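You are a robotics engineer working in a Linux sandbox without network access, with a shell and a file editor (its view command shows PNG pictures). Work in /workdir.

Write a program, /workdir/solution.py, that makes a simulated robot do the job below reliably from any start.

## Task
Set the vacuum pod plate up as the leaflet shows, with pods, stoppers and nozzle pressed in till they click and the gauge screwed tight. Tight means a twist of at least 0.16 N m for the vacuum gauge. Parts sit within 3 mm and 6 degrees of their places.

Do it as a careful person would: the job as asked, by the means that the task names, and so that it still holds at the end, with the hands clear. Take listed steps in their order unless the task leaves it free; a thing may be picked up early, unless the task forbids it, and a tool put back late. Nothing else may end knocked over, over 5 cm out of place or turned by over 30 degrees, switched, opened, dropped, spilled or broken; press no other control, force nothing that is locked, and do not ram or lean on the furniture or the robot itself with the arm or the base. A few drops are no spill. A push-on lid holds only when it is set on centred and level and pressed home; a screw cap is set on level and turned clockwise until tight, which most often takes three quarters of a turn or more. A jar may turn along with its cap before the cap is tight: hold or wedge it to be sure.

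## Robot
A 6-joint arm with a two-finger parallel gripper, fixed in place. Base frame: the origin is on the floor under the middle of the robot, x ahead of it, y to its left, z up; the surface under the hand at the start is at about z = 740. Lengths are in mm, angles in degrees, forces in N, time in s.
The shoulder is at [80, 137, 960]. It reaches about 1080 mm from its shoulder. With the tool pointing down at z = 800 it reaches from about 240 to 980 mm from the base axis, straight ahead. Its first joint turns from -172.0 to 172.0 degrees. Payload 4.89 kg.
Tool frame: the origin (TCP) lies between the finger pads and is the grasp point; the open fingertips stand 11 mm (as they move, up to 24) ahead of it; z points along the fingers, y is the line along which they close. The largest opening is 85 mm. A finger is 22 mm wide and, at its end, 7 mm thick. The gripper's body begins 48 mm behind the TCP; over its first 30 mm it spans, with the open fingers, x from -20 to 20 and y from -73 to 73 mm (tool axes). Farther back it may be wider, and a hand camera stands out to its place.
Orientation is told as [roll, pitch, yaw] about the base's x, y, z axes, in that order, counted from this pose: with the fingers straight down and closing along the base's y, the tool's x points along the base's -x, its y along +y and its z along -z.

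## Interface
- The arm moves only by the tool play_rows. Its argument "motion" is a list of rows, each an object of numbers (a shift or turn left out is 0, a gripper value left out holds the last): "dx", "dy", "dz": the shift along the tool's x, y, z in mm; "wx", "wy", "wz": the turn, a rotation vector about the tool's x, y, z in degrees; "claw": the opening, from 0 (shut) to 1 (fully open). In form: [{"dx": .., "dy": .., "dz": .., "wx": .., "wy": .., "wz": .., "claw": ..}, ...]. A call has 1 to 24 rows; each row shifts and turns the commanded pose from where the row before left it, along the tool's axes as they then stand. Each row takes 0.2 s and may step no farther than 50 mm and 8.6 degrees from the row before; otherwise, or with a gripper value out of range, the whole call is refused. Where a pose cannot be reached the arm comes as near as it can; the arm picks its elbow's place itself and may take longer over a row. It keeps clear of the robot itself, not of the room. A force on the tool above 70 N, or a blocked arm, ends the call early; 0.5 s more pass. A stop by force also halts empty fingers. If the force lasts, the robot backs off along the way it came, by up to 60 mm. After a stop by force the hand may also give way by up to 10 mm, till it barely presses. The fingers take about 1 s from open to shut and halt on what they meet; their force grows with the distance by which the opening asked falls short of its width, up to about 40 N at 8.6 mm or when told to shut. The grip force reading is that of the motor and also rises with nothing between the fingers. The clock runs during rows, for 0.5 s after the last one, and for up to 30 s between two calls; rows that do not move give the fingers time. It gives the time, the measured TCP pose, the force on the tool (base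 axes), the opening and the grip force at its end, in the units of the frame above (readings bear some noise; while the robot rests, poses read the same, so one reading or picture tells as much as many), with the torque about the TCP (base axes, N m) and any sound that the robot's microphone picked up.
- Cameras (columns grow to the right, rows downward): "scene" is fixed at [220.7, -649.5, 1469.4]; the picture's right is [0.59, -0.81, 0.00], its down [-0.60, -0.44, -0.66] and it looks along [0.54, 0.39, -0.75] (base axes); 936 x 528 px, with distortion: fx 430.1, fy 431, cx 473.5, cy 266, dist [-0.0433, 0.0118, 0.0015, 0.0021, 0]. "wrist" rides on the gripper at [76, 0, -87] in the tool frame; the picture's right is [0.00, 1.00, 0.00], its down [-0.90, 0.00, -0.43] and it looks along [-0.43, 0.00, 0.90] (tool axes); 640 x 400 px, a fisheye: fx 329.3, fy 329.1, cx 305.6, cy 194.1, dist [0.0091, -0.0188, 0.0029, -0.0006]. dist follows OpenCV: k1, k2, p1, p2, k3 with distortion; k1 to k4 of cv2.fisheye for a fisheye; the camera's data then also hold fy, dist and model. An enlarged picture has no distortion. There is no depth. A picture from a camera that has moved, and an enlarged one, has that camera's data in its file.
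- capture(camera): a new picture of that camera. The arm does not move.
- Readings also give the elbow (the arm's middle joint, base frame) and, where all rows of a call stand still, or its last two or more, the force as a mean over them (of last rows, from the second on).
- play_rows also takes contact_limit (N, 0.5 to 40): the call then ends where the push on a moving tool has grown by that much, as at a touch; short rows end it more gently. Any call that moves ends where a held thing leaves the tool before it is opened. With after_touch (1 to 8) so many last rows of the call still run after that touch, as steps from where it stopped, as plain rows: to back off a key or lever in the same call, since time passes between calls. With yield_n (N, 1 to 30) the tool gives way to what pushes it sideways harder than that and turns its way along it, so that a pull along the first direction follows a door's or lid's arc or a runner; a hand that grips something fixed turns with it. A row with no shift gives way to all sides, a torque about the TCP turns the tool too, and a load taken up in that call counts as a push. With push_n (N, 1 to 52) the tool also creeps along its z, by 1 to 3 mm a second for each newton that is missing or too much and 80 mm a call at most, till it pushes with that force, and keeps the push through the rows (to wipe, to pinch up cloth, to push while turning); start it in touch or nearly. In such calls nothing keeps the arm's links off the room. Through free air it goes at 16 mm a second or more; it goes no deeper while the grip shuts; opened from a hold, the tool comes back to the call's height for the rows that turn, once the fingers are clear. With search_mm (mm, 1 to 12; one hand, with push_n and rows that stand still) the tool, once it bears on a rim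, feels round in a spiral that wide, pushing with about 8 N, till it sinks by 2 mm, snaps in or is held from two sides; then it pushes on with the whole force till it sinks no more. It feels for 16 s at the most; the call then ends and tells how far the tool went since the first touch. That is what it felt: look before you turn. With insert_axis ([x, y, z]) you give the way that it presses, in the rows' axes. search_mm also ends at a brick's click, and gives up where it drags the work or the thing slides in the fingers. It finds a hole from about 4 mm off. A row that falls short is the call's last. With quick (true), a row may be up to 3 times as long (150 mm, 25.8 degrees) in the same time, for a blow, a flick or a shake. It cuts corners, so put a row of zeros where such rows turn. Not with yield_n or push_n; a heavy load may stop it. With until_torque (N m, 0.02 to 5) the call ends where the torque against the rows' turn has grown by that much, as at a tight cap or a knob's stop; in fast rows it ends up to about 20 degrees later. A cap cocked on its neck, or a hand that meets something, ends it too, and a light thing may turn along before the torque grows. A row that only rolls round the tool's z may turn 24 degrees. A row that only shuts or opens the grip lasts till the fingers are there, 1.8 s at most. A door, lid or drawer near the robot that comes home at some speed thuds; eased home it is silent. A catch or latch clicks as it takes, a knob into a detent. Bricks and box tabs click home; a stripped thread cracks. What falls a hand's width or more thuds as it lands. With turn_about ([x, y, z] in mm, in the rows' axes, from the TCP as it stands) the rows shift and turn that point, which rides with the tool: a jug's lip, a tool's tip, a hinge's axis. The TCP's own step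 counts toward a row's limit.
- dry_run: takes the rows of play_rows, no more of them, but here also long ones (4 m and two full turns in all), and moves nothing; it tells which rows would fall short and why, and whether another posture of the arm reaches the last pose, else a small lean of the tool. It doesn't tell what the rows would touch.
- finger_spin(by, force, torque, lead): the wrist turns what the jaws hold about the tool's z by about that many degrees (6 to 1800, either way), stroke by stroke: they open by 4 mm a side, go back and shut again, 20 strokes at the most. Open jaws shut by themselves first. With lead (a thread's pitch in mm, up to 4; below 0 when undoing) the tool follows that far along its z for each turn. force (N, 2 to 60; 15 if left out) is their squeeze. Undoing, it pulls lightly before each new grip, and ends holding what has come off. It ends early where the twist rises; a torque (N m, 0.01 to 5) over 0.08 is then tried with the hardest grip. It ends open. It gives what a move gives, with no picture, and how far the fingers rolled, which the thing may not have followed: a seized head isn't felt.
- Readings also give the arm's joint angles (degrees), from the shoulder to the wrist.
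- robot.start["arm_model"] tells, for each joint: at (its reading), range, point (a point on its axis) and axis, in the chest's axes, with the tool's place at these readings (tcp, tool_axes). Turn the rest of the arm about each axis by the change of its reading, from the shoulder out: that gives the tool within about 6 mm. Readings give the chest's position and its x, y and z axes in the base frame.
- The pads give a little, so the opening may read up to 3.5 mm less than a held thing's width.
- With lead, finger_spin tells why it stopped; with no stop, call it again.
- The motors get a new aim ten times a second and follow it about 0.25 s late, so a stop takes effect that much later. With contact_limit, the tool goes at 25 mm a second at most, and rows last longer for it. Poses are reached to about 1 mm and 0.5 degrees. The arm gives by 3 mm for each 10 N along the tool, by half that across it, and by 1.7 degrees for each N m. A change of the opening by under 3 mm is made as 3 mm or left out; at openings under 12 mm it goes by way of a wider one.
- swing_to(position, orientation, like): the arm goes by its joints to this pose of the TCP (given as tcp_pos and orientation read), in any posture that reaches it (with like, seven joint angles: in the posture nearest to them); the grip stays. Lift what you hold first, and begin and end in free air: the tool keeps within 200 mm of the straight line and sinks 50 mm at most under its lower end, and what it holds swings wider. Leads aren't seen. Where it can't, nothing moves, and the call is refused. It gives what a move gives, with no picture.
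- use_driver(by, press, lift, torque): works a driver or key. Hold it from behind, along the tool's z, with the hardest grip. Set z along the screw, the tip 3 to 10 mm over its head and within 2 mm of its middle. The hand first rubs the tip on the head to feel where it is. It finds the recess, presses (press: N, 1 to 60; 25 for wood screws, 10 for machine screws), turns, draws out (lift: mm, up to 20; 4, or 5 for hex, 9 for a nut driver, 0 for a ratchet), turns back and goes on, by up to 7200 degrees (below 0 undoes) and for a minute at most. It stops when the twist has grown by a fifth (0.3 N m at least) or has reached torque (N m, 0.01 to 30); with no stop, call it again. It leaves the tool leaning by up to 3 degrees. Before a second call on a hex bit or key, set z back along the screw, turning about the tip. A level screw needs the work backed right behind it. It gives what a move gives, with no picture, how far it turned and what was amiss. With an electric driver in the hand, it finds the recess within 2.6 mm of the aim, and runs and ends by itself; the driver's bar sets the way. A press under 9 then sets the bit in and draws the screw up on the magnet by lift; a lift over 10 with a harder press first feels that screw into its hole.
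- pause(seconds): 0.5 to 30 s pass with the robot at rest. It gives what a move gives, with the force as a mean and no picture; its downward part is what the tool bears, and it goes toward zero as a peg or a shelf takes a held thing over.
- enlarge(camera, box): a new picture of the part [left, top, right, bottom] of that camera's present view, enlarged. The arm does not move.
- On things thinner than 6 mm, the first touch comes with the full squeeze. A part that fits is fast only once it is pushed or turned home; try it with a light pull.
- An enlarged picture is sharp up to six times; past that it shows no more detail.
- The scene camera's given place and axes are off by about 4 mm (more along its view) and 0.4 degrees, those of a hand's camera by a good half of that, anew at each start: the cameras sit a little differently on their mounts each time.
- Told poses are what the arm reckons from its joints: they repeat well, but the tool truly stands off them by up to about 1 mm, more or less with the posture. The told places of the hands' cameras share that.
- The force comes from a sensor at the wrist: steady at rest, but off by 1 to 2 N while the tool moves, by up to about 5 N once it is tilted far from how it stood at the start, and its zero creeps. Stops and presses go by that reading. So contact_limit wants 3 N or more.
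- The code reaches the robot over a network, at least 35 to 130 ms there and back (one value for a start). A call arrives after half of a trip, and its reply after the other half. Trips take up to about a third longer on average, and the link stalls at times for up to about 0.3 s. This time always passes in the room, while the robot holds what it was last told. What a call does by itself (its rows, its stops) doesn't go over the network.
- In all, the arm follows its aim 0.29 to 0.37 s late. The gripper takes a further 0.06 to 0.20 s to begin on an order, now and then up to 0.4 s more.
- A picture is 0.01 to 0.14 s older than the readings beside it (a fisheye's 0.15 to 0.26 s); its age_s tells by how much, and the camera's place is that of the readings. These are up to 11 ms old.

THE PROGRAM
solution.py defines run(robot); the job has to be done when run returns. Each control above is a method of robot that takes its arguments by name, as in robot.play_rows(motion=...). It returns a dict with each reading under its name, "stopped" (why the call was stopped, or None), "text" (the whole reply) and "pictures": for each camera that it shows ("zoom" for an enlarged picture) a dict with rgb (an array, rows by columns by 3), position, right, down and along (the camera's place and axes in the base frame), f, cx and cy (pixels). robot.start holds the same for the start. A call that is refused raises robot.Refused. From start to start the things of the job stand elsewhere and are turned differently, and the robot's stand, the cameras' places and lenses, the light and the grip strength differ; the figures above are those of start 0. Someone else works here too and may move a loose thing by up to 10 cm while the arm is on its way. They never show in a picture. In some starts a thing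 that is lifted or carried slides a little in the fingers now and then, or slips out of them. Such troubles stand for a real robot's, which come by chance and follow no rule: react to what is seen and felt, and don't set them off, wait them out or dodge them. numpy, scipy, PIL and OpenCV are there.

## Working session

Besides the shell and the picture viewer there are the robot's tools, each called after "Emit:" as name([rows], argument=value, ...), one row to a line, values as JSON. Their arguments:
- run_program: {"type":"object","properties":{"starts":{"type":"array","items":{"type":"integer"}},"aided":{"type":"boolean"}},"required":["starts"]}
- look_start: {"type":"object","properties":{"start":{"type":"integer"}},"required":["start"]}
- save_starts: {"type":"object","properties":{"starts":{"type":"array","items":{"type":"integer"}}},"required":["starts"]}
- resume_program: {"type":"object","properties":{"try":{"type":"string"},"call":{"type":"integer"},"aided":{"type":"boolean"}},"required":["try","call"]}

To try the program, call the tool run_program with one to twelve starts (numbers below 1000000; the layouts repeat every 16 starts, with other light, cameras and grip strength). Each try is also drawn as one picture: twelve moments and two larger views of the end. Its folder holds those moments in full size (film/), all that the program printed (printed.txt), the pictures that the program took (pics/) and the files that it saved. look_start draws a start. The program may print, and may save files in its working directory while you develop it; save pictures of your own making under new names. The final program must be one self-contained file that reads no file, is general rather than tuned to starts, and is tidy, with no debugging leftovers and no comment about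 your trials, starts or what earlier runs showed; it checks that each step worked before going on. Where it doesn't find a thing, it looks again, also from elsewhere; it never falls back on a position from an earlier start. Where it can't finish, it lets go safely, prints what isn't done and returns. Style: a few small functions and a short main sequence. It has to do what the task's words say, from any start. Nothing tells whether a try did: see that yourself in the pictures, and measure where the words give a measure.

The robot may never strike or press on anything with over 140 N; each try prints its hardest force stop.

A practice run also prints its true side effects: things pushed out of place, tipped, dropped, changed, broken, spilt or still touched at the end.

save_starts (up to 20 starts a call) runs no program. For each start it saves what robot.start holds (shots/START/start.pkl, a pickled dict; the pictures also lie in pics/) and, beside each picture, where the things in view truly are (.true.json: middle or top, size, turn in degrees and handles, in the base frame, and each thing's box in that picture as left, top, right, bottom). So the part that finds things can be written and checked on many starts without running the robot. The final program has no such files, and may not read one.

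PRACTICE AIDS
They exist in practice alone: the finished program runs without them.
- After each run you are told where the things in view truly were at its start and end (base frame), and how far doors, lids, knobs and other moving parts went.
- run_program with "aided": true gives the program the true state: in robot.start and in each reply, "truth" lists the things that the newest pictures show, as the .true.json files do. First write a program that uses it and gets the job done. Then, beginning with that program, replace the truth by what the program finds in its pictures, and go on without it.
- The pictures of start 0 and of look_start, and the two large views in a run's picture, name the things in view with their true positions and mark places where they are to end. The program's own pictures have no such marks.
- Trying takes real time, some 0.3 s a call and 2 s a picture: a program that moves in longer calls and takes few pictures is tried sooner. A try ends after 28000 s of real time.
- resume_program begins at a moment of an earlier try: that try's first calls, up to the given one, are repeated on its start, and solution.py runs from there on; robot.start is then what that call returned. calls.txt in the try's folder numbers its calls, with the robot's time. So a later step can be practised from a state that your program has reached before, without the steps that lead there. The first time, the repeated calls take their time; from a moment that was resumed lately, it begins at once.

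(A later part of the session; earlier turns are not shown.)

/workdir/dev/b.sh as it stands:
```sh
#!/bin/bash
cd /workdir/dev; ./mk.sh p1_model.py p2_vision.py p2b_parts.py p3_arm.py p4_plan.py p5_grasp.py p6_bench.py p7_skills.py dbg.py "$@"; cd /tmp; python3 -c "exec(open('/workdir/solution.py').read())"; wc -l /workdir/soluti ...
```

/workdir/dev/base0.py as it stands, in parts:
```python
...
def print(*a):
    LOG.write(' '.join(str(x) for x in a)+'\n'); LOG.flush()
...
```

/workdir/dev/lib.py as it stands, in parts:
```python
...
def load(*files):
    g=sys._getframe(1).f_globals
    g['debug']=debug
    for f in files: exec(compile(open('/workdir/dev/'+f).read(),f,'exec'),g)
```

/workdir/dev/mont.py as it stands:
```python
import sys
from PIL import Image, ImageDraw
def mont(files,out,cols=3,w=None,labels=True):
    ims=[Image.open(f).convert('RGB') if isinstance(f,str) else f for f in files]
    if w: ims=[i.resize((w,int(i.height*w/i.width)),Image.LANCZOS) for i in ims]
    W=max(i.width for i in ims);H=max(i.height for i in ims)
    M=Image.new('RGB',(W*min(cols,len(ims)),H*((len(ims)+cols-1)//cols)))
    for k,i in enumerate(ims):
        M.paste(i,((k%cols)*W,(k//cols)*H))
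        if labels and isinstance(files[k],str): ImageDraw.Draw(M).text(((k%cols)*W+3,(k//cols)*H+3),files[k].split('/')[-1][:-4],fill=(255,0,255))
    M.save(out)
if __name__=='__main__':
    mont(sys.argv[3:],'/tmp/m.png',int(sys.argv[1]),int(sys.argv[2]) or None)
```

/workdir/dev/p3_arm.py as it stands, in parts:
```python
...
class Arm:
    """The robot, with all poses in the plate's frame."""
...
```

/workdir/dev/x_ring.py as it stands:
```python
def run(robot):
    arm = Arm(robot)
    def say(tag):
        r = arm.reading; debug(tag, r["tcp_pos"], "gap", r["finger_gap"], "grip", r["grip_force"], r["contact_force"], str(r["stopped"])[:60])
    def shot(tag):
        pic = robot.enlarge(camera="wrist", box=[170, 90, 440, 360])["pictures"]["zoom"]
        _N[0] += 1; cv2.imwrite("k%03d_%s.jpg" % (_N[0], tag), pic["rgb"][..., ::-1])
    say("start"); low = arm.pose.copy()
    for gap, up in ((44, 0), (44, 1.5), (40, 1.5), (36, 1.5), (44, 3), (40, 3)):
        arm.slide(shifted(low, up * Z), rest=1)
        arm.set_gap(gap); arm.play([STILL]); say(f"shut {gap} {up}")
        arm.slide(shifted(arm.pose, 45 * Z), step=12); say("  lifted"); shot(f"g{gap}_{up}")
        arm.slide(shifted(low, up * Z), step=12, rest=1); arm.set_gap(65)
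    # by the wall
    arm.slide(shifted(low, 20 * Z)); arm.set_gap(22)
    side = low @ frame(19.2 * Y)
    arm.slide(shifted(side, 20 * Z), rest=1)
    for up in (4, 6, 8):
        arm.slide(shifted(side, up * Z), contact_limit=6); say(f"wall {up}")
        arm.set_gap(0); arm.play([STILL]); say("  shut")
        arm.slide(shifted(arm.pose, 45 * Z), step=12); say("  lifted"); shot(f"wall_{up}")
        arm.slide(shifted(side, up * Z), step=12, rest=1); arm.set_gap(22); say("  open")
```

View /tmp/m.png

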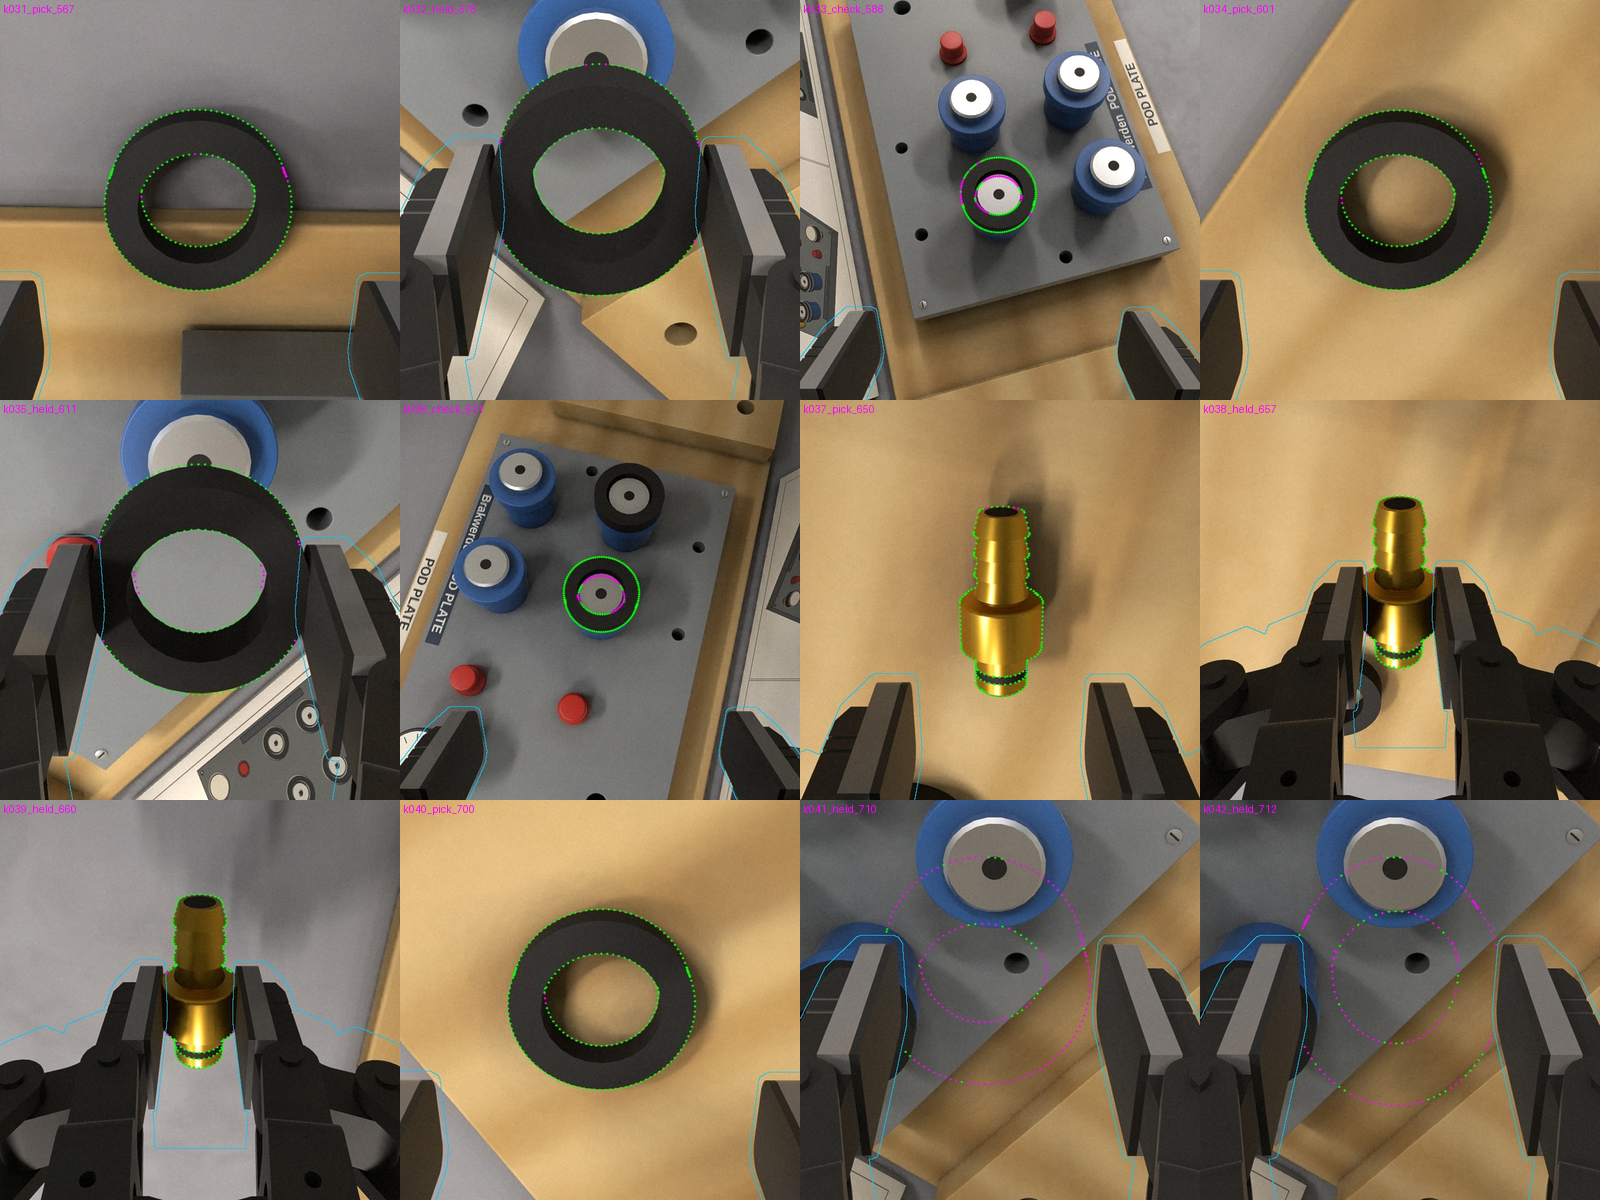

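```bash
cd /workdir/dev; python3 - <<'E'
s=open('x_ring.py').read()
s=s.replace("    arm = Arm(robot)\n","""    robot.start = {**pickle.load(open('/workdir/shots/2/start.pkl','rb')), **robot.start, **robot.capture(camera='wrist')}
    arm = Arm(robot)
""")
open('x_ring.py','w').write(s)
E
./b.sh x_ring.py
```

```text
1517 /workdir/solution.py
```

Emit:
resume_program(try="010_start2", call=354)

```text
start 2: the program ran to its end; ended at 781 s after 67 calls; force stops 0; side effects: none; picture: runs/012_start2/film.png
truly, at the start (base frame, mm): seal ring middle [455.0, -165.0, 751.0], turned 179.0 degrees; seal ring middle [507.0, -267.0, 754.0], turned -96.0 degrees; seal ring middle [457.0, -409.0, 751.0], turned -91.0 degrees; seal ring middle [585.0, -349.0, 754.0], turned -105.0 degrees; stop pin middle [565.0, 350.0, 788.0], turned -90.0 degrees; stop pin middle [565.0, 290.0, 788.0], turned -90.0 degrees; stop pin middle [565.0, 230.0, 788.0], turned -90.0 degrees; vacuum pod middle [494.0, 304.0, 777.0], turned 164.0 degrees; vacuum pod middle [499.0, 384.0, 777.0], turned -119.0 degrees; vacuum pod middle [470.0, 203.0, 777.0], turned 95.0 degrees; vacuum pod middle [725.0, 250.0, 781.0], turned -90.0 degrees; port stopper middle [811.0, -296.0, 755.0], turned -34.0 degrees; port stopper middle [673.0, -299.0, 764.0], turned -166.0 degrees; hose nozzle middle [601.0, -241.0, 761.0], turned 105.0 degrees; vacuum gauge middle [667.0, -353.0, 765.0], turned 88.0 degrees; pod plate middle [620.0, -10.0, 770.0], turned -90.0 degrees
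truly, at the end (base frame, mm): seal ring middle [457.0, -409.0, 751.0], turned -91.0 degrees; seal ring middle [585.0, -350.0, 754.0], turned -104.0 degrees; stop pin middle [565.0, 350.0, 788.0], turned -90.0 degrees; stop pin middle [565.0, 290.0, 788.0], turned -90.0 degrees; stop pin middle [565.0, 230.0, 788.0], turned -90.0 degrees; vacuum gauge middle [558.0, -138.0, 798.0], turned 68.0 degrees; pod plate middle [620.0, -10.0, 770.0], turned -90.0 degrees; cracked rubber mount middle [543.0, -655.0, 768.0], turned -90.0 degrees; cracked rubber mount middle [498.0, -655.0, 768.0], turned -90.0 degrees; spares block middle [475.0, -675.0, 748.0], turned -90.0 degrees; new rubber mount middle [543.0, -695.0, 768.0], turned -90.0 degrees; new rubber mount middle [498.0, -695.0, 768.0], turned -90.0 degrees; pod parts board middle [615.0, -10.0, 753.0], turned -90.0 degrees; pad plate middle [645.0, -725.0, 745.0], turned -90.0 degrees; leaflet middle [875.0, -10.0, 873.0], turned -90.0 degrees
```

```bash
cd /workdir/runs; d=$(ls -d 012*); cat $d/log.txt; python3 ../dev/mont.py 5 300 $d/k*.jpg
```

```text
 703.1 start [585.2, -349.7, 773.0] gap 65.2 grip 0.1 [-0.7, -0.2, 1.0] None
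 706.5 shut 44 0 [585.4, -349.4, 773.7] gap 45.2 grip 2.4 [-0.9, 0.4, 2.6] None
 708.1   lifted [584.9, -349.0, 818.3] gap 44.4 grip 2.6 [-0.8, 0.3, -0.5] stopped in row 4: the held thing left the tool; the commande
 714.7 shut 44 1.5 [585.9, -349.9, 775.2] gap 42.8 grip 3.3 [-1.4, -0.7, 2.5] None
 716.2   lifted [584.6, -350.2, 820.0] gap 42.8 grip 3.0 [-1.2, -0.1, -0.4] None
 722.9 shut 40 1.5 [585.3, -349.9, 775.4] gap 41.2 grip 3.5 [-1.9, 0.5, 3.3] None
 724.4   lifted [585.2, -349.8, 818.9] gap 40.8 grip 4.0 [-0.6, 0.1, 0.1] None
 731.0 shut 36 1.5 [585.1, -349.8, 777.4] gap 38.0 grip 6.5 [-2.2, 1.2, 6.1] None
 732.5   lifted [584.8, -349.4, 819.7] gap 38.0 grip 6.1 [-1.1, -0.3, 0.0] None
 739.3 shut 44 3 [585.6, -349.7, 774.9] gap 43.6 grip 3.3 [-1.0, -0.1, 2.5] None
 740.8   lifted [585.0, -349.4, 818.9] gap 43.6 grip 2.6 [-1.3, 0.6, -0.4] None
 748.3 shut 40 3 [585.3, -350.3, 775.5] gap 40.8 grip 3.9 [-1.0, 0.1, 0.4] None
 749.8   lifted [585.3, -350.3, 820.1] gap 40.8 grip 3.9 [-0.6, 0.1, 0.2] None
 758.5 wall 4 [595.7, -333.2, 777.6] gap 22.4 grip 0.2 [-1.3, 0.0, 0.7] None
 760.9   shut [595.7, -333.2, 778.0] gap 12.0 grip 36.5 [-1.2, -0.4, 1.2] None
 762.4   lifted [594.9, -333.4, 822.3] gap 12.0 grip 36.8 [-1.4, 0.0, -0.3] None
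 765.8   open [594.9, -333.4, 777.7] gap 22.0 grip 0.0 [-1.2, 0.1, 0.1] None
 766.7 wall 6 [596.5, -333.3, 777.8] gap 22.0 grip 0.1 [-2.4, -0.1, 0.8] None
 768.9   shut [596.4, -333.3, 777.9] gap 12.0 grip 36.1 [-1.7, 0.2, 0.8] None
 770.4   lifted [596.0, -333.0, 822.9] gap 12.0 grip 36.6 [-1.4, -0.4, 0.2] None
 773.5   open [595.2, -333.7, 778.8] gap 22.0 grip 0.1 [-1.1, -0.1, 0.7] None
 774.4 wall 8 [595.4, -333.6, 780.9] gap 22.0 grip 0.0 [-1.0, -0.2, 0.3] None
 776.6   shut [595.4, -333.6, 781.1] gap 12.0 grip 37.3 [-0.8, -0.3, 0.3] None
 778.1   lifted [595.3, -333.4, 826.2] gap 12.0 grip 37.1 [-0.9, 0.0, -0.1] None
 781.0   open [595.4, -333.8, 781.0] gap 21.6 grip 0.0 [-1.2, -0.2, 0.9] None
```

View /tmp/m.png

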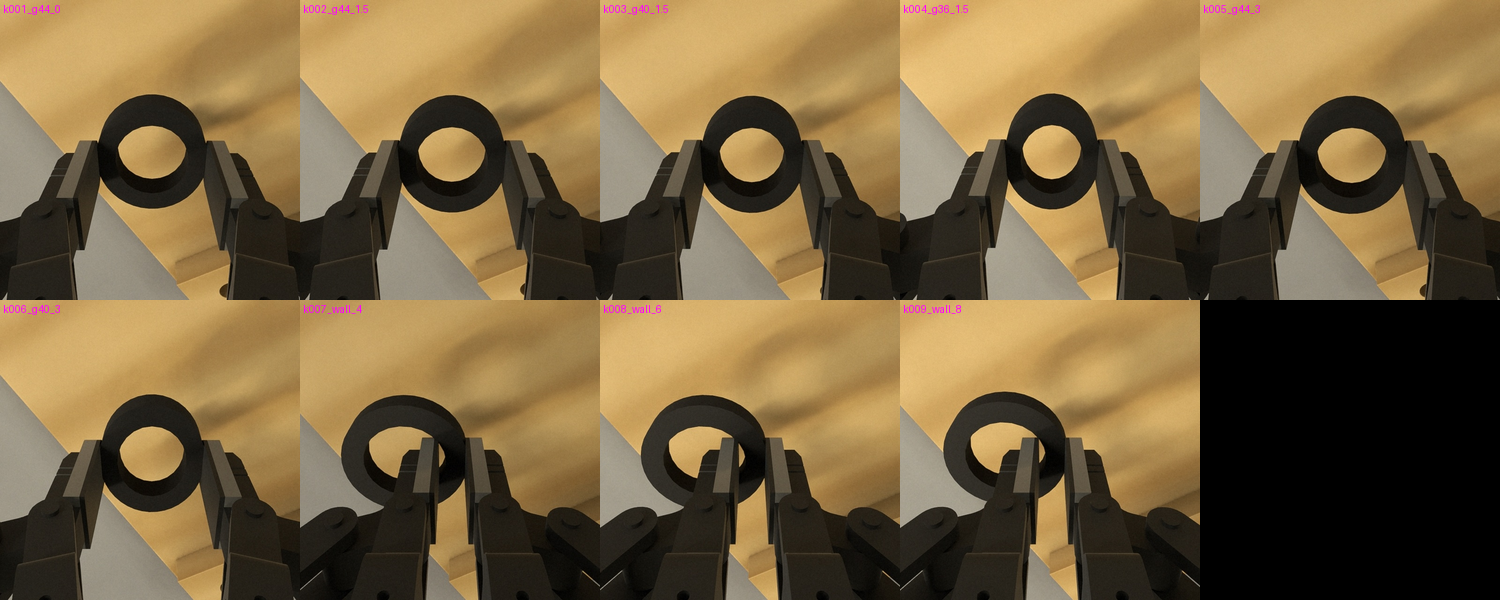

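```bash
cd /workdir/runs; for t in 748.[45] 782.[56] 792.[34] 532.[89]; do grep -E " $t s enlarge" 010_start2/calls.txt; done; python3 - <<'E'
import re,glob,subprocess
calls=[l.split() for l in open('010_start2/calls.txt')]
en=[c for c in calls if c[-1]=='enlarge']
pics=sorted(glob.glob('010_start2/pics/*_zoom.png'),key=lambda f:int(f.split('/')[-1].split('_')[0]))
print(len(en),len(pics))
sel=[pics[min(range(len(en)),key=lambda i:abs(float(en[i][1])-t-.1))] for t in (748.4,782.5,792.3,532.8,539.5,550.5)]
subprocess.run(['python3','../dev/mont.py','3','520']+sel)
E
grep -E "LOOSE" 010_start*/log.txt | cut -c1-900
```

```text
375 748.5 s enlarge
383 782.6 s enlarge
385 792.3 s enlarge
262 532.9 s enlarge
222 222
010_start0/log.txt:  75.8 LOOSE pod(-312,176,-16 t81 a91 m0.90 v2) ring(-166,-80,-4 t46 a3 m0.76 v1) pod(-345,-148,-1 t0 a0 m0.87 v2) pod(-487,26,-10 t180 a6 m0.90 v2) pin(-209,-30,-22 t86 a-142 m0.87 v1) pin(-360,-55,10 t0 a-0 m0.75 v2) pin(-300,-55,11 t1 a-0 m0.79 v2) pod(-3,-186,-14 t81 a-96 m0.83 v2) stopper(353,-163,-23 t3 a0 m0.87 v1) stopper(348,52,-24 t90 a-95 m0.82 v1) nozzle(344,22,-17 t87 a154 m0.71 v2) gauge(290,57,-12 t2 a-0 m0.76 v2) ring(278,-42,-24 t3 a-0 m0.80 v2) ring(399,-63,-18 t20 a2 m0.74 v1) ring(126,-153,-24 t2 a-0 m0.77 v2)
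010_start1/log.txt:  75.4 LOOSE pod(-260,104,4 t0 a0 m0.81 v2) pod(-350,105,3 t0 a0 m0.85 v2) pin(-300,-56,11 t0 a-0 m0.87 v2) pin(-360,-55,10 t0 a-0 m0.83 v2) pod(-331,-127,-1 t0 a-0 m0.86 v2) pod(-230,-112,-1 t1 a0 m0.89 v2) pin(-240,-55,12 t1 a-0 m0.81 v2) ring(397,39,-28 t3 a0 m0.80 v1) ring(325,-115,-24 t3 a-0 m0.78 v2) gauge(393,-151,-12 t1 a0 m0.79 v2) ring(226,-126,-24 t3 a0 m0.82 v2) stopper(225,29,-14 t1 a-0 m0.82 v2) stopper(363,-56,-14 t1 a-0 m0.69 v2) nozzle(506,146,-28 t90 a101 m0.74 v1) ring(240,-30,-24 t1 a-0 m0.78 v2)
010_start2/log.txt:  65.5 LOOSE stopper(287,191,-27 t6 a-0 m0.85 v2) nozzle(231,-19,-17 t92 a-166 m0.78 v2) gauge(343,47,-12 t2 a-0 m0.74 v2) ring(339,-35,-24 t2 a-0 m0.84 v2) ring(399,-164,-27 t13 a-61 m0.71 v2) stopper(289,53,-13 t5 a-0 m0.79 v2) ring(257,-113,-25 t0 a0 m0.76 v2) ring(155,-165,-27 t16 a-92 m0.70 v2) pod(-394,-120,0 t1 a-0 m0.85 v1) pod(-260,106,2 t1 a0 m0.89 v1) pod(-314,-126,-1 t1 a-0 m0.84 v1) pod(-213,-150,-1 t1 a-0 m0.81 v2) pin(-299,-54,14 t1 a0 m0.87 v1) pin(-241,-54,12 t1 a-0 m0.79 v1) pin(-361,-55,11 t1 a-0 m0.88 v1)
010_start3/log.txt:  56.1 LOOSE stopper(337,-100,-15 t1 a0 m0.86 v2) ring(407,-83,-26 t16 a-0 m0.78 v2) gauge(325,-21,-13 t1 a-0 m0.75 v2) ring(309,-162,-26 t16 a-93 m0.67 v2) ring(206,-160,-25 t17 a-92 m0.73 v2) stopper(241,105,-9 t4 a-0 m0.82 v2) nozzle(265,65,-16 t88 a1 m0.71 v2) ring(240,-53,-24 t1 a-0 m0.80 v2) pod(-430,116,-13 t81 a-180 m0.92 v1) pod(-394,-130,1 t1 a-0 m0.86 v1) pod(-274,-163,-10 t3 a-0 m0.78 v2) pod(-260,105,2 t1 a0 m0.90 v1) pin(-360,-56,11 t1 a-0 m0.89 v1) pin(-299,-55,14 t1 a0 m0.83 v1) pin(-240,-55,10 t1 a-0 m0.79 v2)
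010_start8/log.txt: 155.5 LOOSE stopper(394,-44,-14 t3 a-0 m0.90 v2) stopper(314,154,-23 t2 a-0 m0.80 v2) pod(-436,54,-15 t82 a-178 m0.88 v2) pod(-260,106,4 t2 a0 m0.90 v2) pod(-368,-120,-0 t1 a-0 m0.83 v2) pod(-218,-141,-1 t0 a0 m0.74 v2) pin(-300,-27,-4 t85 a-93 m0.89 v1) nozzle(345,-42,-20 t90 a131 m0.80 v2) pin(-241,-52,24 t177 a-88 m0.81 v2) pin(-366,-27,-3 t86 a-80 m0.91 v1)
010_start9/log.txt:  81.0 LOOSE pod(-260,20,5 t1 a-0 m0.66 v2) pod(-495,124,-9 t180 a134 m0.90 v2) pod(-329,-106,-1 t1 a-0 m0.85 v2) pod(-351,20,4 t1 a-0 m0.89 v2) pin(-360,-55,11 t0 a-0 m0.89 v2) pin(-240,-55,11 t1 a-0 m0.87 v2) pin(-300,-54,11 t1 a-0 m0.87 v2) ring(-41,-157,-25 t20 a-90 m0.76 v2) stopper(400,27,-14 t0 a-0 m0.85 v1) gauge(100,-188,-15 t92 a-90 m0.71 v2) ring(336,-123,-24 t3 a-0 m0.77 v2) stopper(225,-14,-14 t1 a-0 m0.80 v2) nozzle(264,221,-28 t93 a-177 m0.67 v1) ring(331,1,-25 t3 a-0 m0.74 v2) ring(253,-73,-24 t2 a-0 m0.77 v2)
```

View /tmp/m.png

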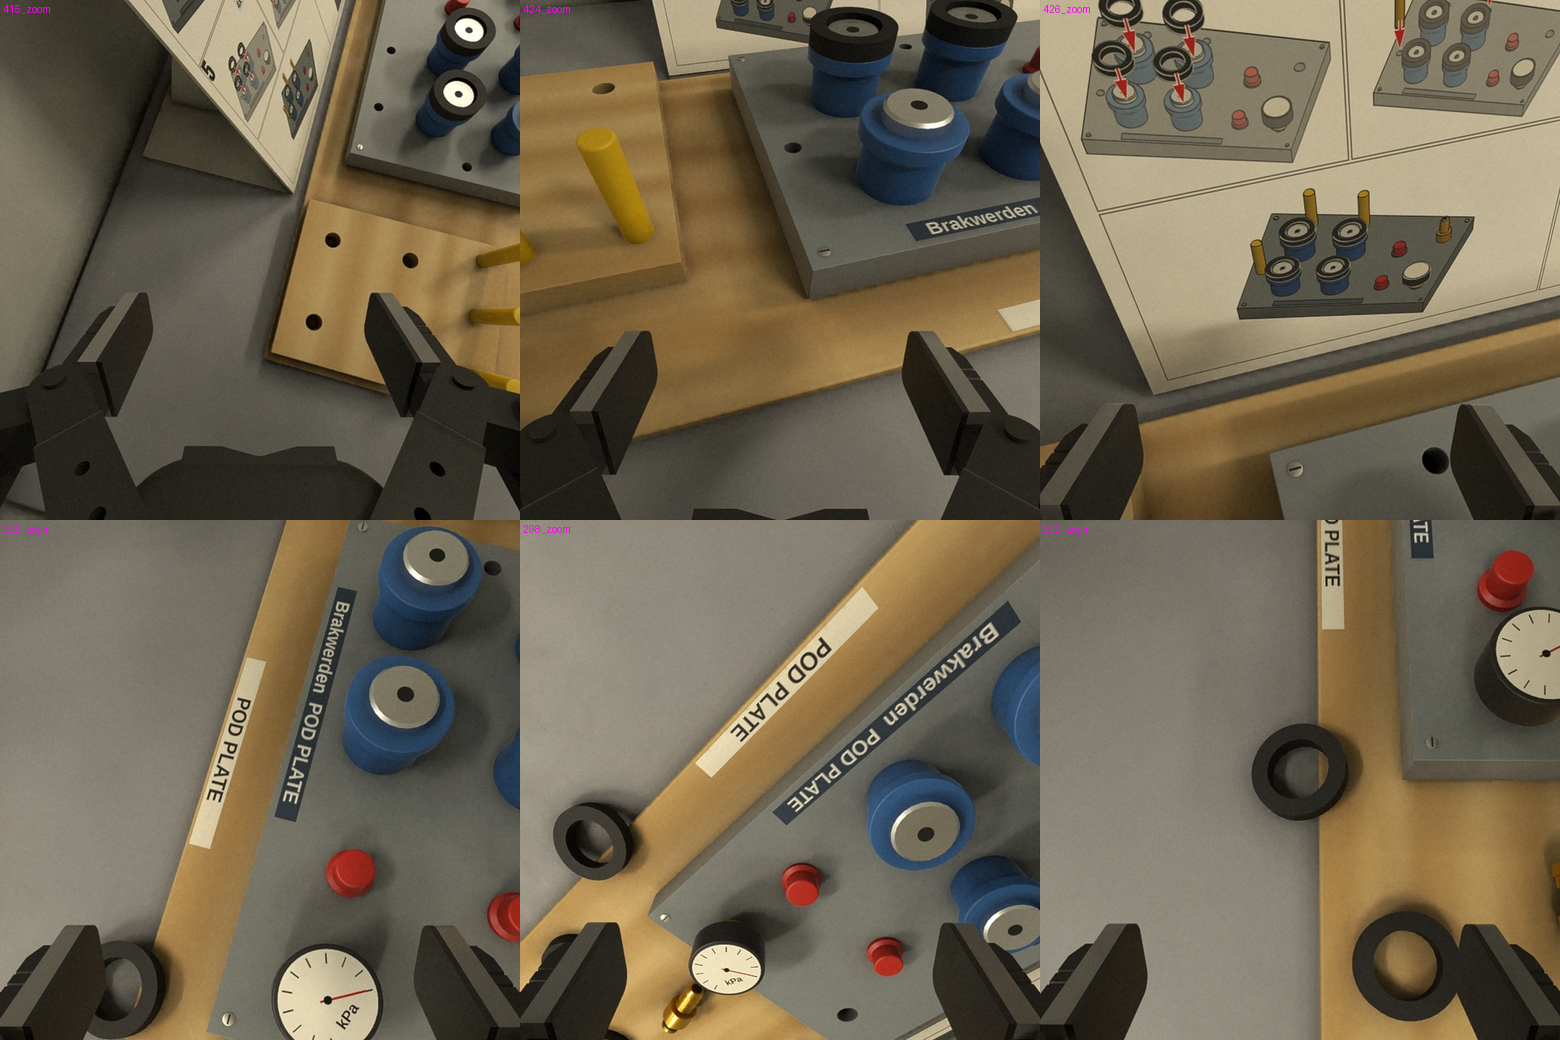

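```bash
cd /workdir/runs; python3 - <<'E'
import re,glob,collections
# all ring / gauge sightings with one view that are far from any true ring
for d in sorted(glob.glob('010_start*')):
    seen=collections.Counter()
    L=open(d+'/log.txt').read().splitlines()
    allp=[(l.split()[0],m) for l in L if 'observed' in l for m in re.findall(r'(\w+)\((-?\d+),(-?\d+),(-?\d+) t(\d+) a(-?\d+) m([\d.]+) v(\d)\)',l)]
    import numpy as np
    P=np.array([[float(x) for x in m[1:4]] for _,m in allp])
    out=[]
    for i,(t,m) in enumerate(allp):
        same=[j for j,(t2,m2) in enumerate(allp) if m2[0]==m[0] and m2[7]=='2' and np.linalg.norm(P[j]-P[i])<15]
        if len(same)<2: out.append('%s:%s(%s,%s,%s t%s m%s v%s)'%(t,*m[:5],m[6],m[7]))
    print(d,len(allp),len(out),' '.join(out[:22]))
E
cat ../dev/off.py | head -60
```

```text
010_start0 245 6 19.0:ring(-9,-164,-12 t50 m0.60 v1) 42.8:pin(-313,-95,-23 t87 m0.89 v1) 49.0:pin(-348,-94,-20 t88 m0.83 v1) 54.9:ring(-166,-80,-4 t46 m0.76 v1) 62.9:pin(-209,-30,-22 t86 m0.87 v1) 1070.7:ring(-156,82,-15 t31 m0.61 v1)
010_start1 289 3 44.1:ring(-165,-82,-5 t45 m0.82 v1) 44.1:ring(-214,174,-13 t43 m0.61 v1) 809.4:ring(-166,-89,-4 t54 m0.60 v1)
010_start2 201 7 45.5:pin(220,-20,-21 t76 m0.72 v1) 56.5:pin(-263,-60,-4 t77 m0.87 v1) 305.3:ring(-30,-116,-4 t47 m0.60 v1) 334.4:ring(25,-119,2 t52 m0.60 v1) 748.4:ring(-164,-63,-5 t56 m0.73 v1) 782.5:ring(-120,212,-20 t22 m0.66 v1) 792.3:ring(-243,274,-16 t82 m0.71 v1)
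010_start3 254 2 776.7:ring(-168,-85,-1 t52 m0.61 v1) 814.3:ring(-167,-83,-2 t44 m0.60 v1)
010_start8 1824 221 43.1:pin(-313,-93,-22 t88 m0.91 v1) 48.9:pin(-353,-76,-1 t84 m0.82 v1) 149.5:pin(-291,-28,2 t99 m0.86 v1) 155.5:pin(-300,-27,-4 t85 m0.89 v1) 155.5:pin(-366,-27,-3 t86 m0.91 v1) 180.0:pin(-353,-76,-1 t84 m0.82 v1) 200.5:pin(-263,-59,-3 t77 m0.86 v1) 282.9:pin(-290,-26,0 t101 m0.87 v1) 289.2:pin(-299,-27,-4 t85 m0.91 v1) 289.2:pin(-366,-28,-2 t86 m0.92 v1) 314.6:pin(-353,-77,-2 t84 m0.81 v1) 338.3:pin(-263,-59,-3 t78 m0.85 v1) 418.2:pin(-278,-37,-3 t89 m0.89 v1) 425.9:pin(-290,-25,-0 t103 m0.87 v1) 425.9:pin(-354,-22,-3 t85 m0.89 v1) 432.6:pin(-366,-29,-2 t86 m0.92 v1) 432.6:pin(-300,-26,-4 t86 m0.91 v1) 456.2:pin(-352,-76,-2 t84 m0.82 v1) 479.6:pin(-263,-59,-3 t77 m0.85 v1) 560.2:pin(-279,-37,-2 t89 m0.90 v1) 567.5:pin(-288,-23,-5 t79 m0.85 v1) 567.5:pin(-353,-20,2 t104 m0.89 v1)
010_start9 231 1 57.3:ring(-166,-82,-5 t46 m0.83 v1)
# offline helpers
from mont import mont
from PIL import Image
DATA={s:pickle.load(open(f'/workdir/runs/008_start{s}/data.pkl','rb')) for s in (0,5,8,9)}
def getview(s,i):
    D=DATA[s]; d=D['data'][i]
    return View(d,d['pose'],D['grey'],[np.c_[carry(d['tool'],p[:,:3]),p[:,3]] for p in hand_pieces(d['gap'])])
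def img(v): return np.clip(v.rgb*125,0,255).astype(np.uint8).copy()
def draw(im,lab,col):
    e=cv2.morphologyEx(lab.astype(np.uint8),cv2.MORPH_GRADIENT,np.ones((2,2)))>0
    im[e]=col
NAMES={'seal ring':RING,'stop pin':PIN,'vacuum pod':POD,'port stopper':STOPPER,'hose nozzle':NOZZLE,'vacuum gauge':GAUGE}
def truthpart(t,base):
    a=np.radians(t['yaw']-90); ti=np.radians(t['tilt']); k=NAMES[t['name']]
    ax=base[:3,:3]@np.array([np.cos(a)*np.sin(ti),np.sin(a)*np.sin(ti),np.cos(ti)])
    return Part(k,posed(carry(base,t['centre'])[0],ax,k))
```

```bash
cd /workdir/runs; cat > ../dev/at.py <<'E'
# at.py RUN t1 t2 ... -> picture files taken at those times
import sys,glob
def at(run,ts):
    calls=[l.split() for l in open(run+'/calls.txt')]
    en=[c for c in calls if c[-1]=='enlarge']
    pics=sorted(glob.glob(run+'/pics/*_zoom.png'),key=lambda f:int(f.split('/')[-1].split('_')[0]))
    return [pics[min(range(len(en)),key=lambda i:abs(float(en[i][1])-float(t)-.05))] for t in ts]
if __name__=='__main__': print(*at(sys.argv[1],sys.argv[2:]))
E
python3 ../dev/mont.py 3 500 $(python3 ../dev/at.py 010_start1 44.1) $(python3 ../dev/at.py 010_start9 57.3) $(python3 ../dev/at.py 010_start0 62.9)
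```

```text
(no output)
```

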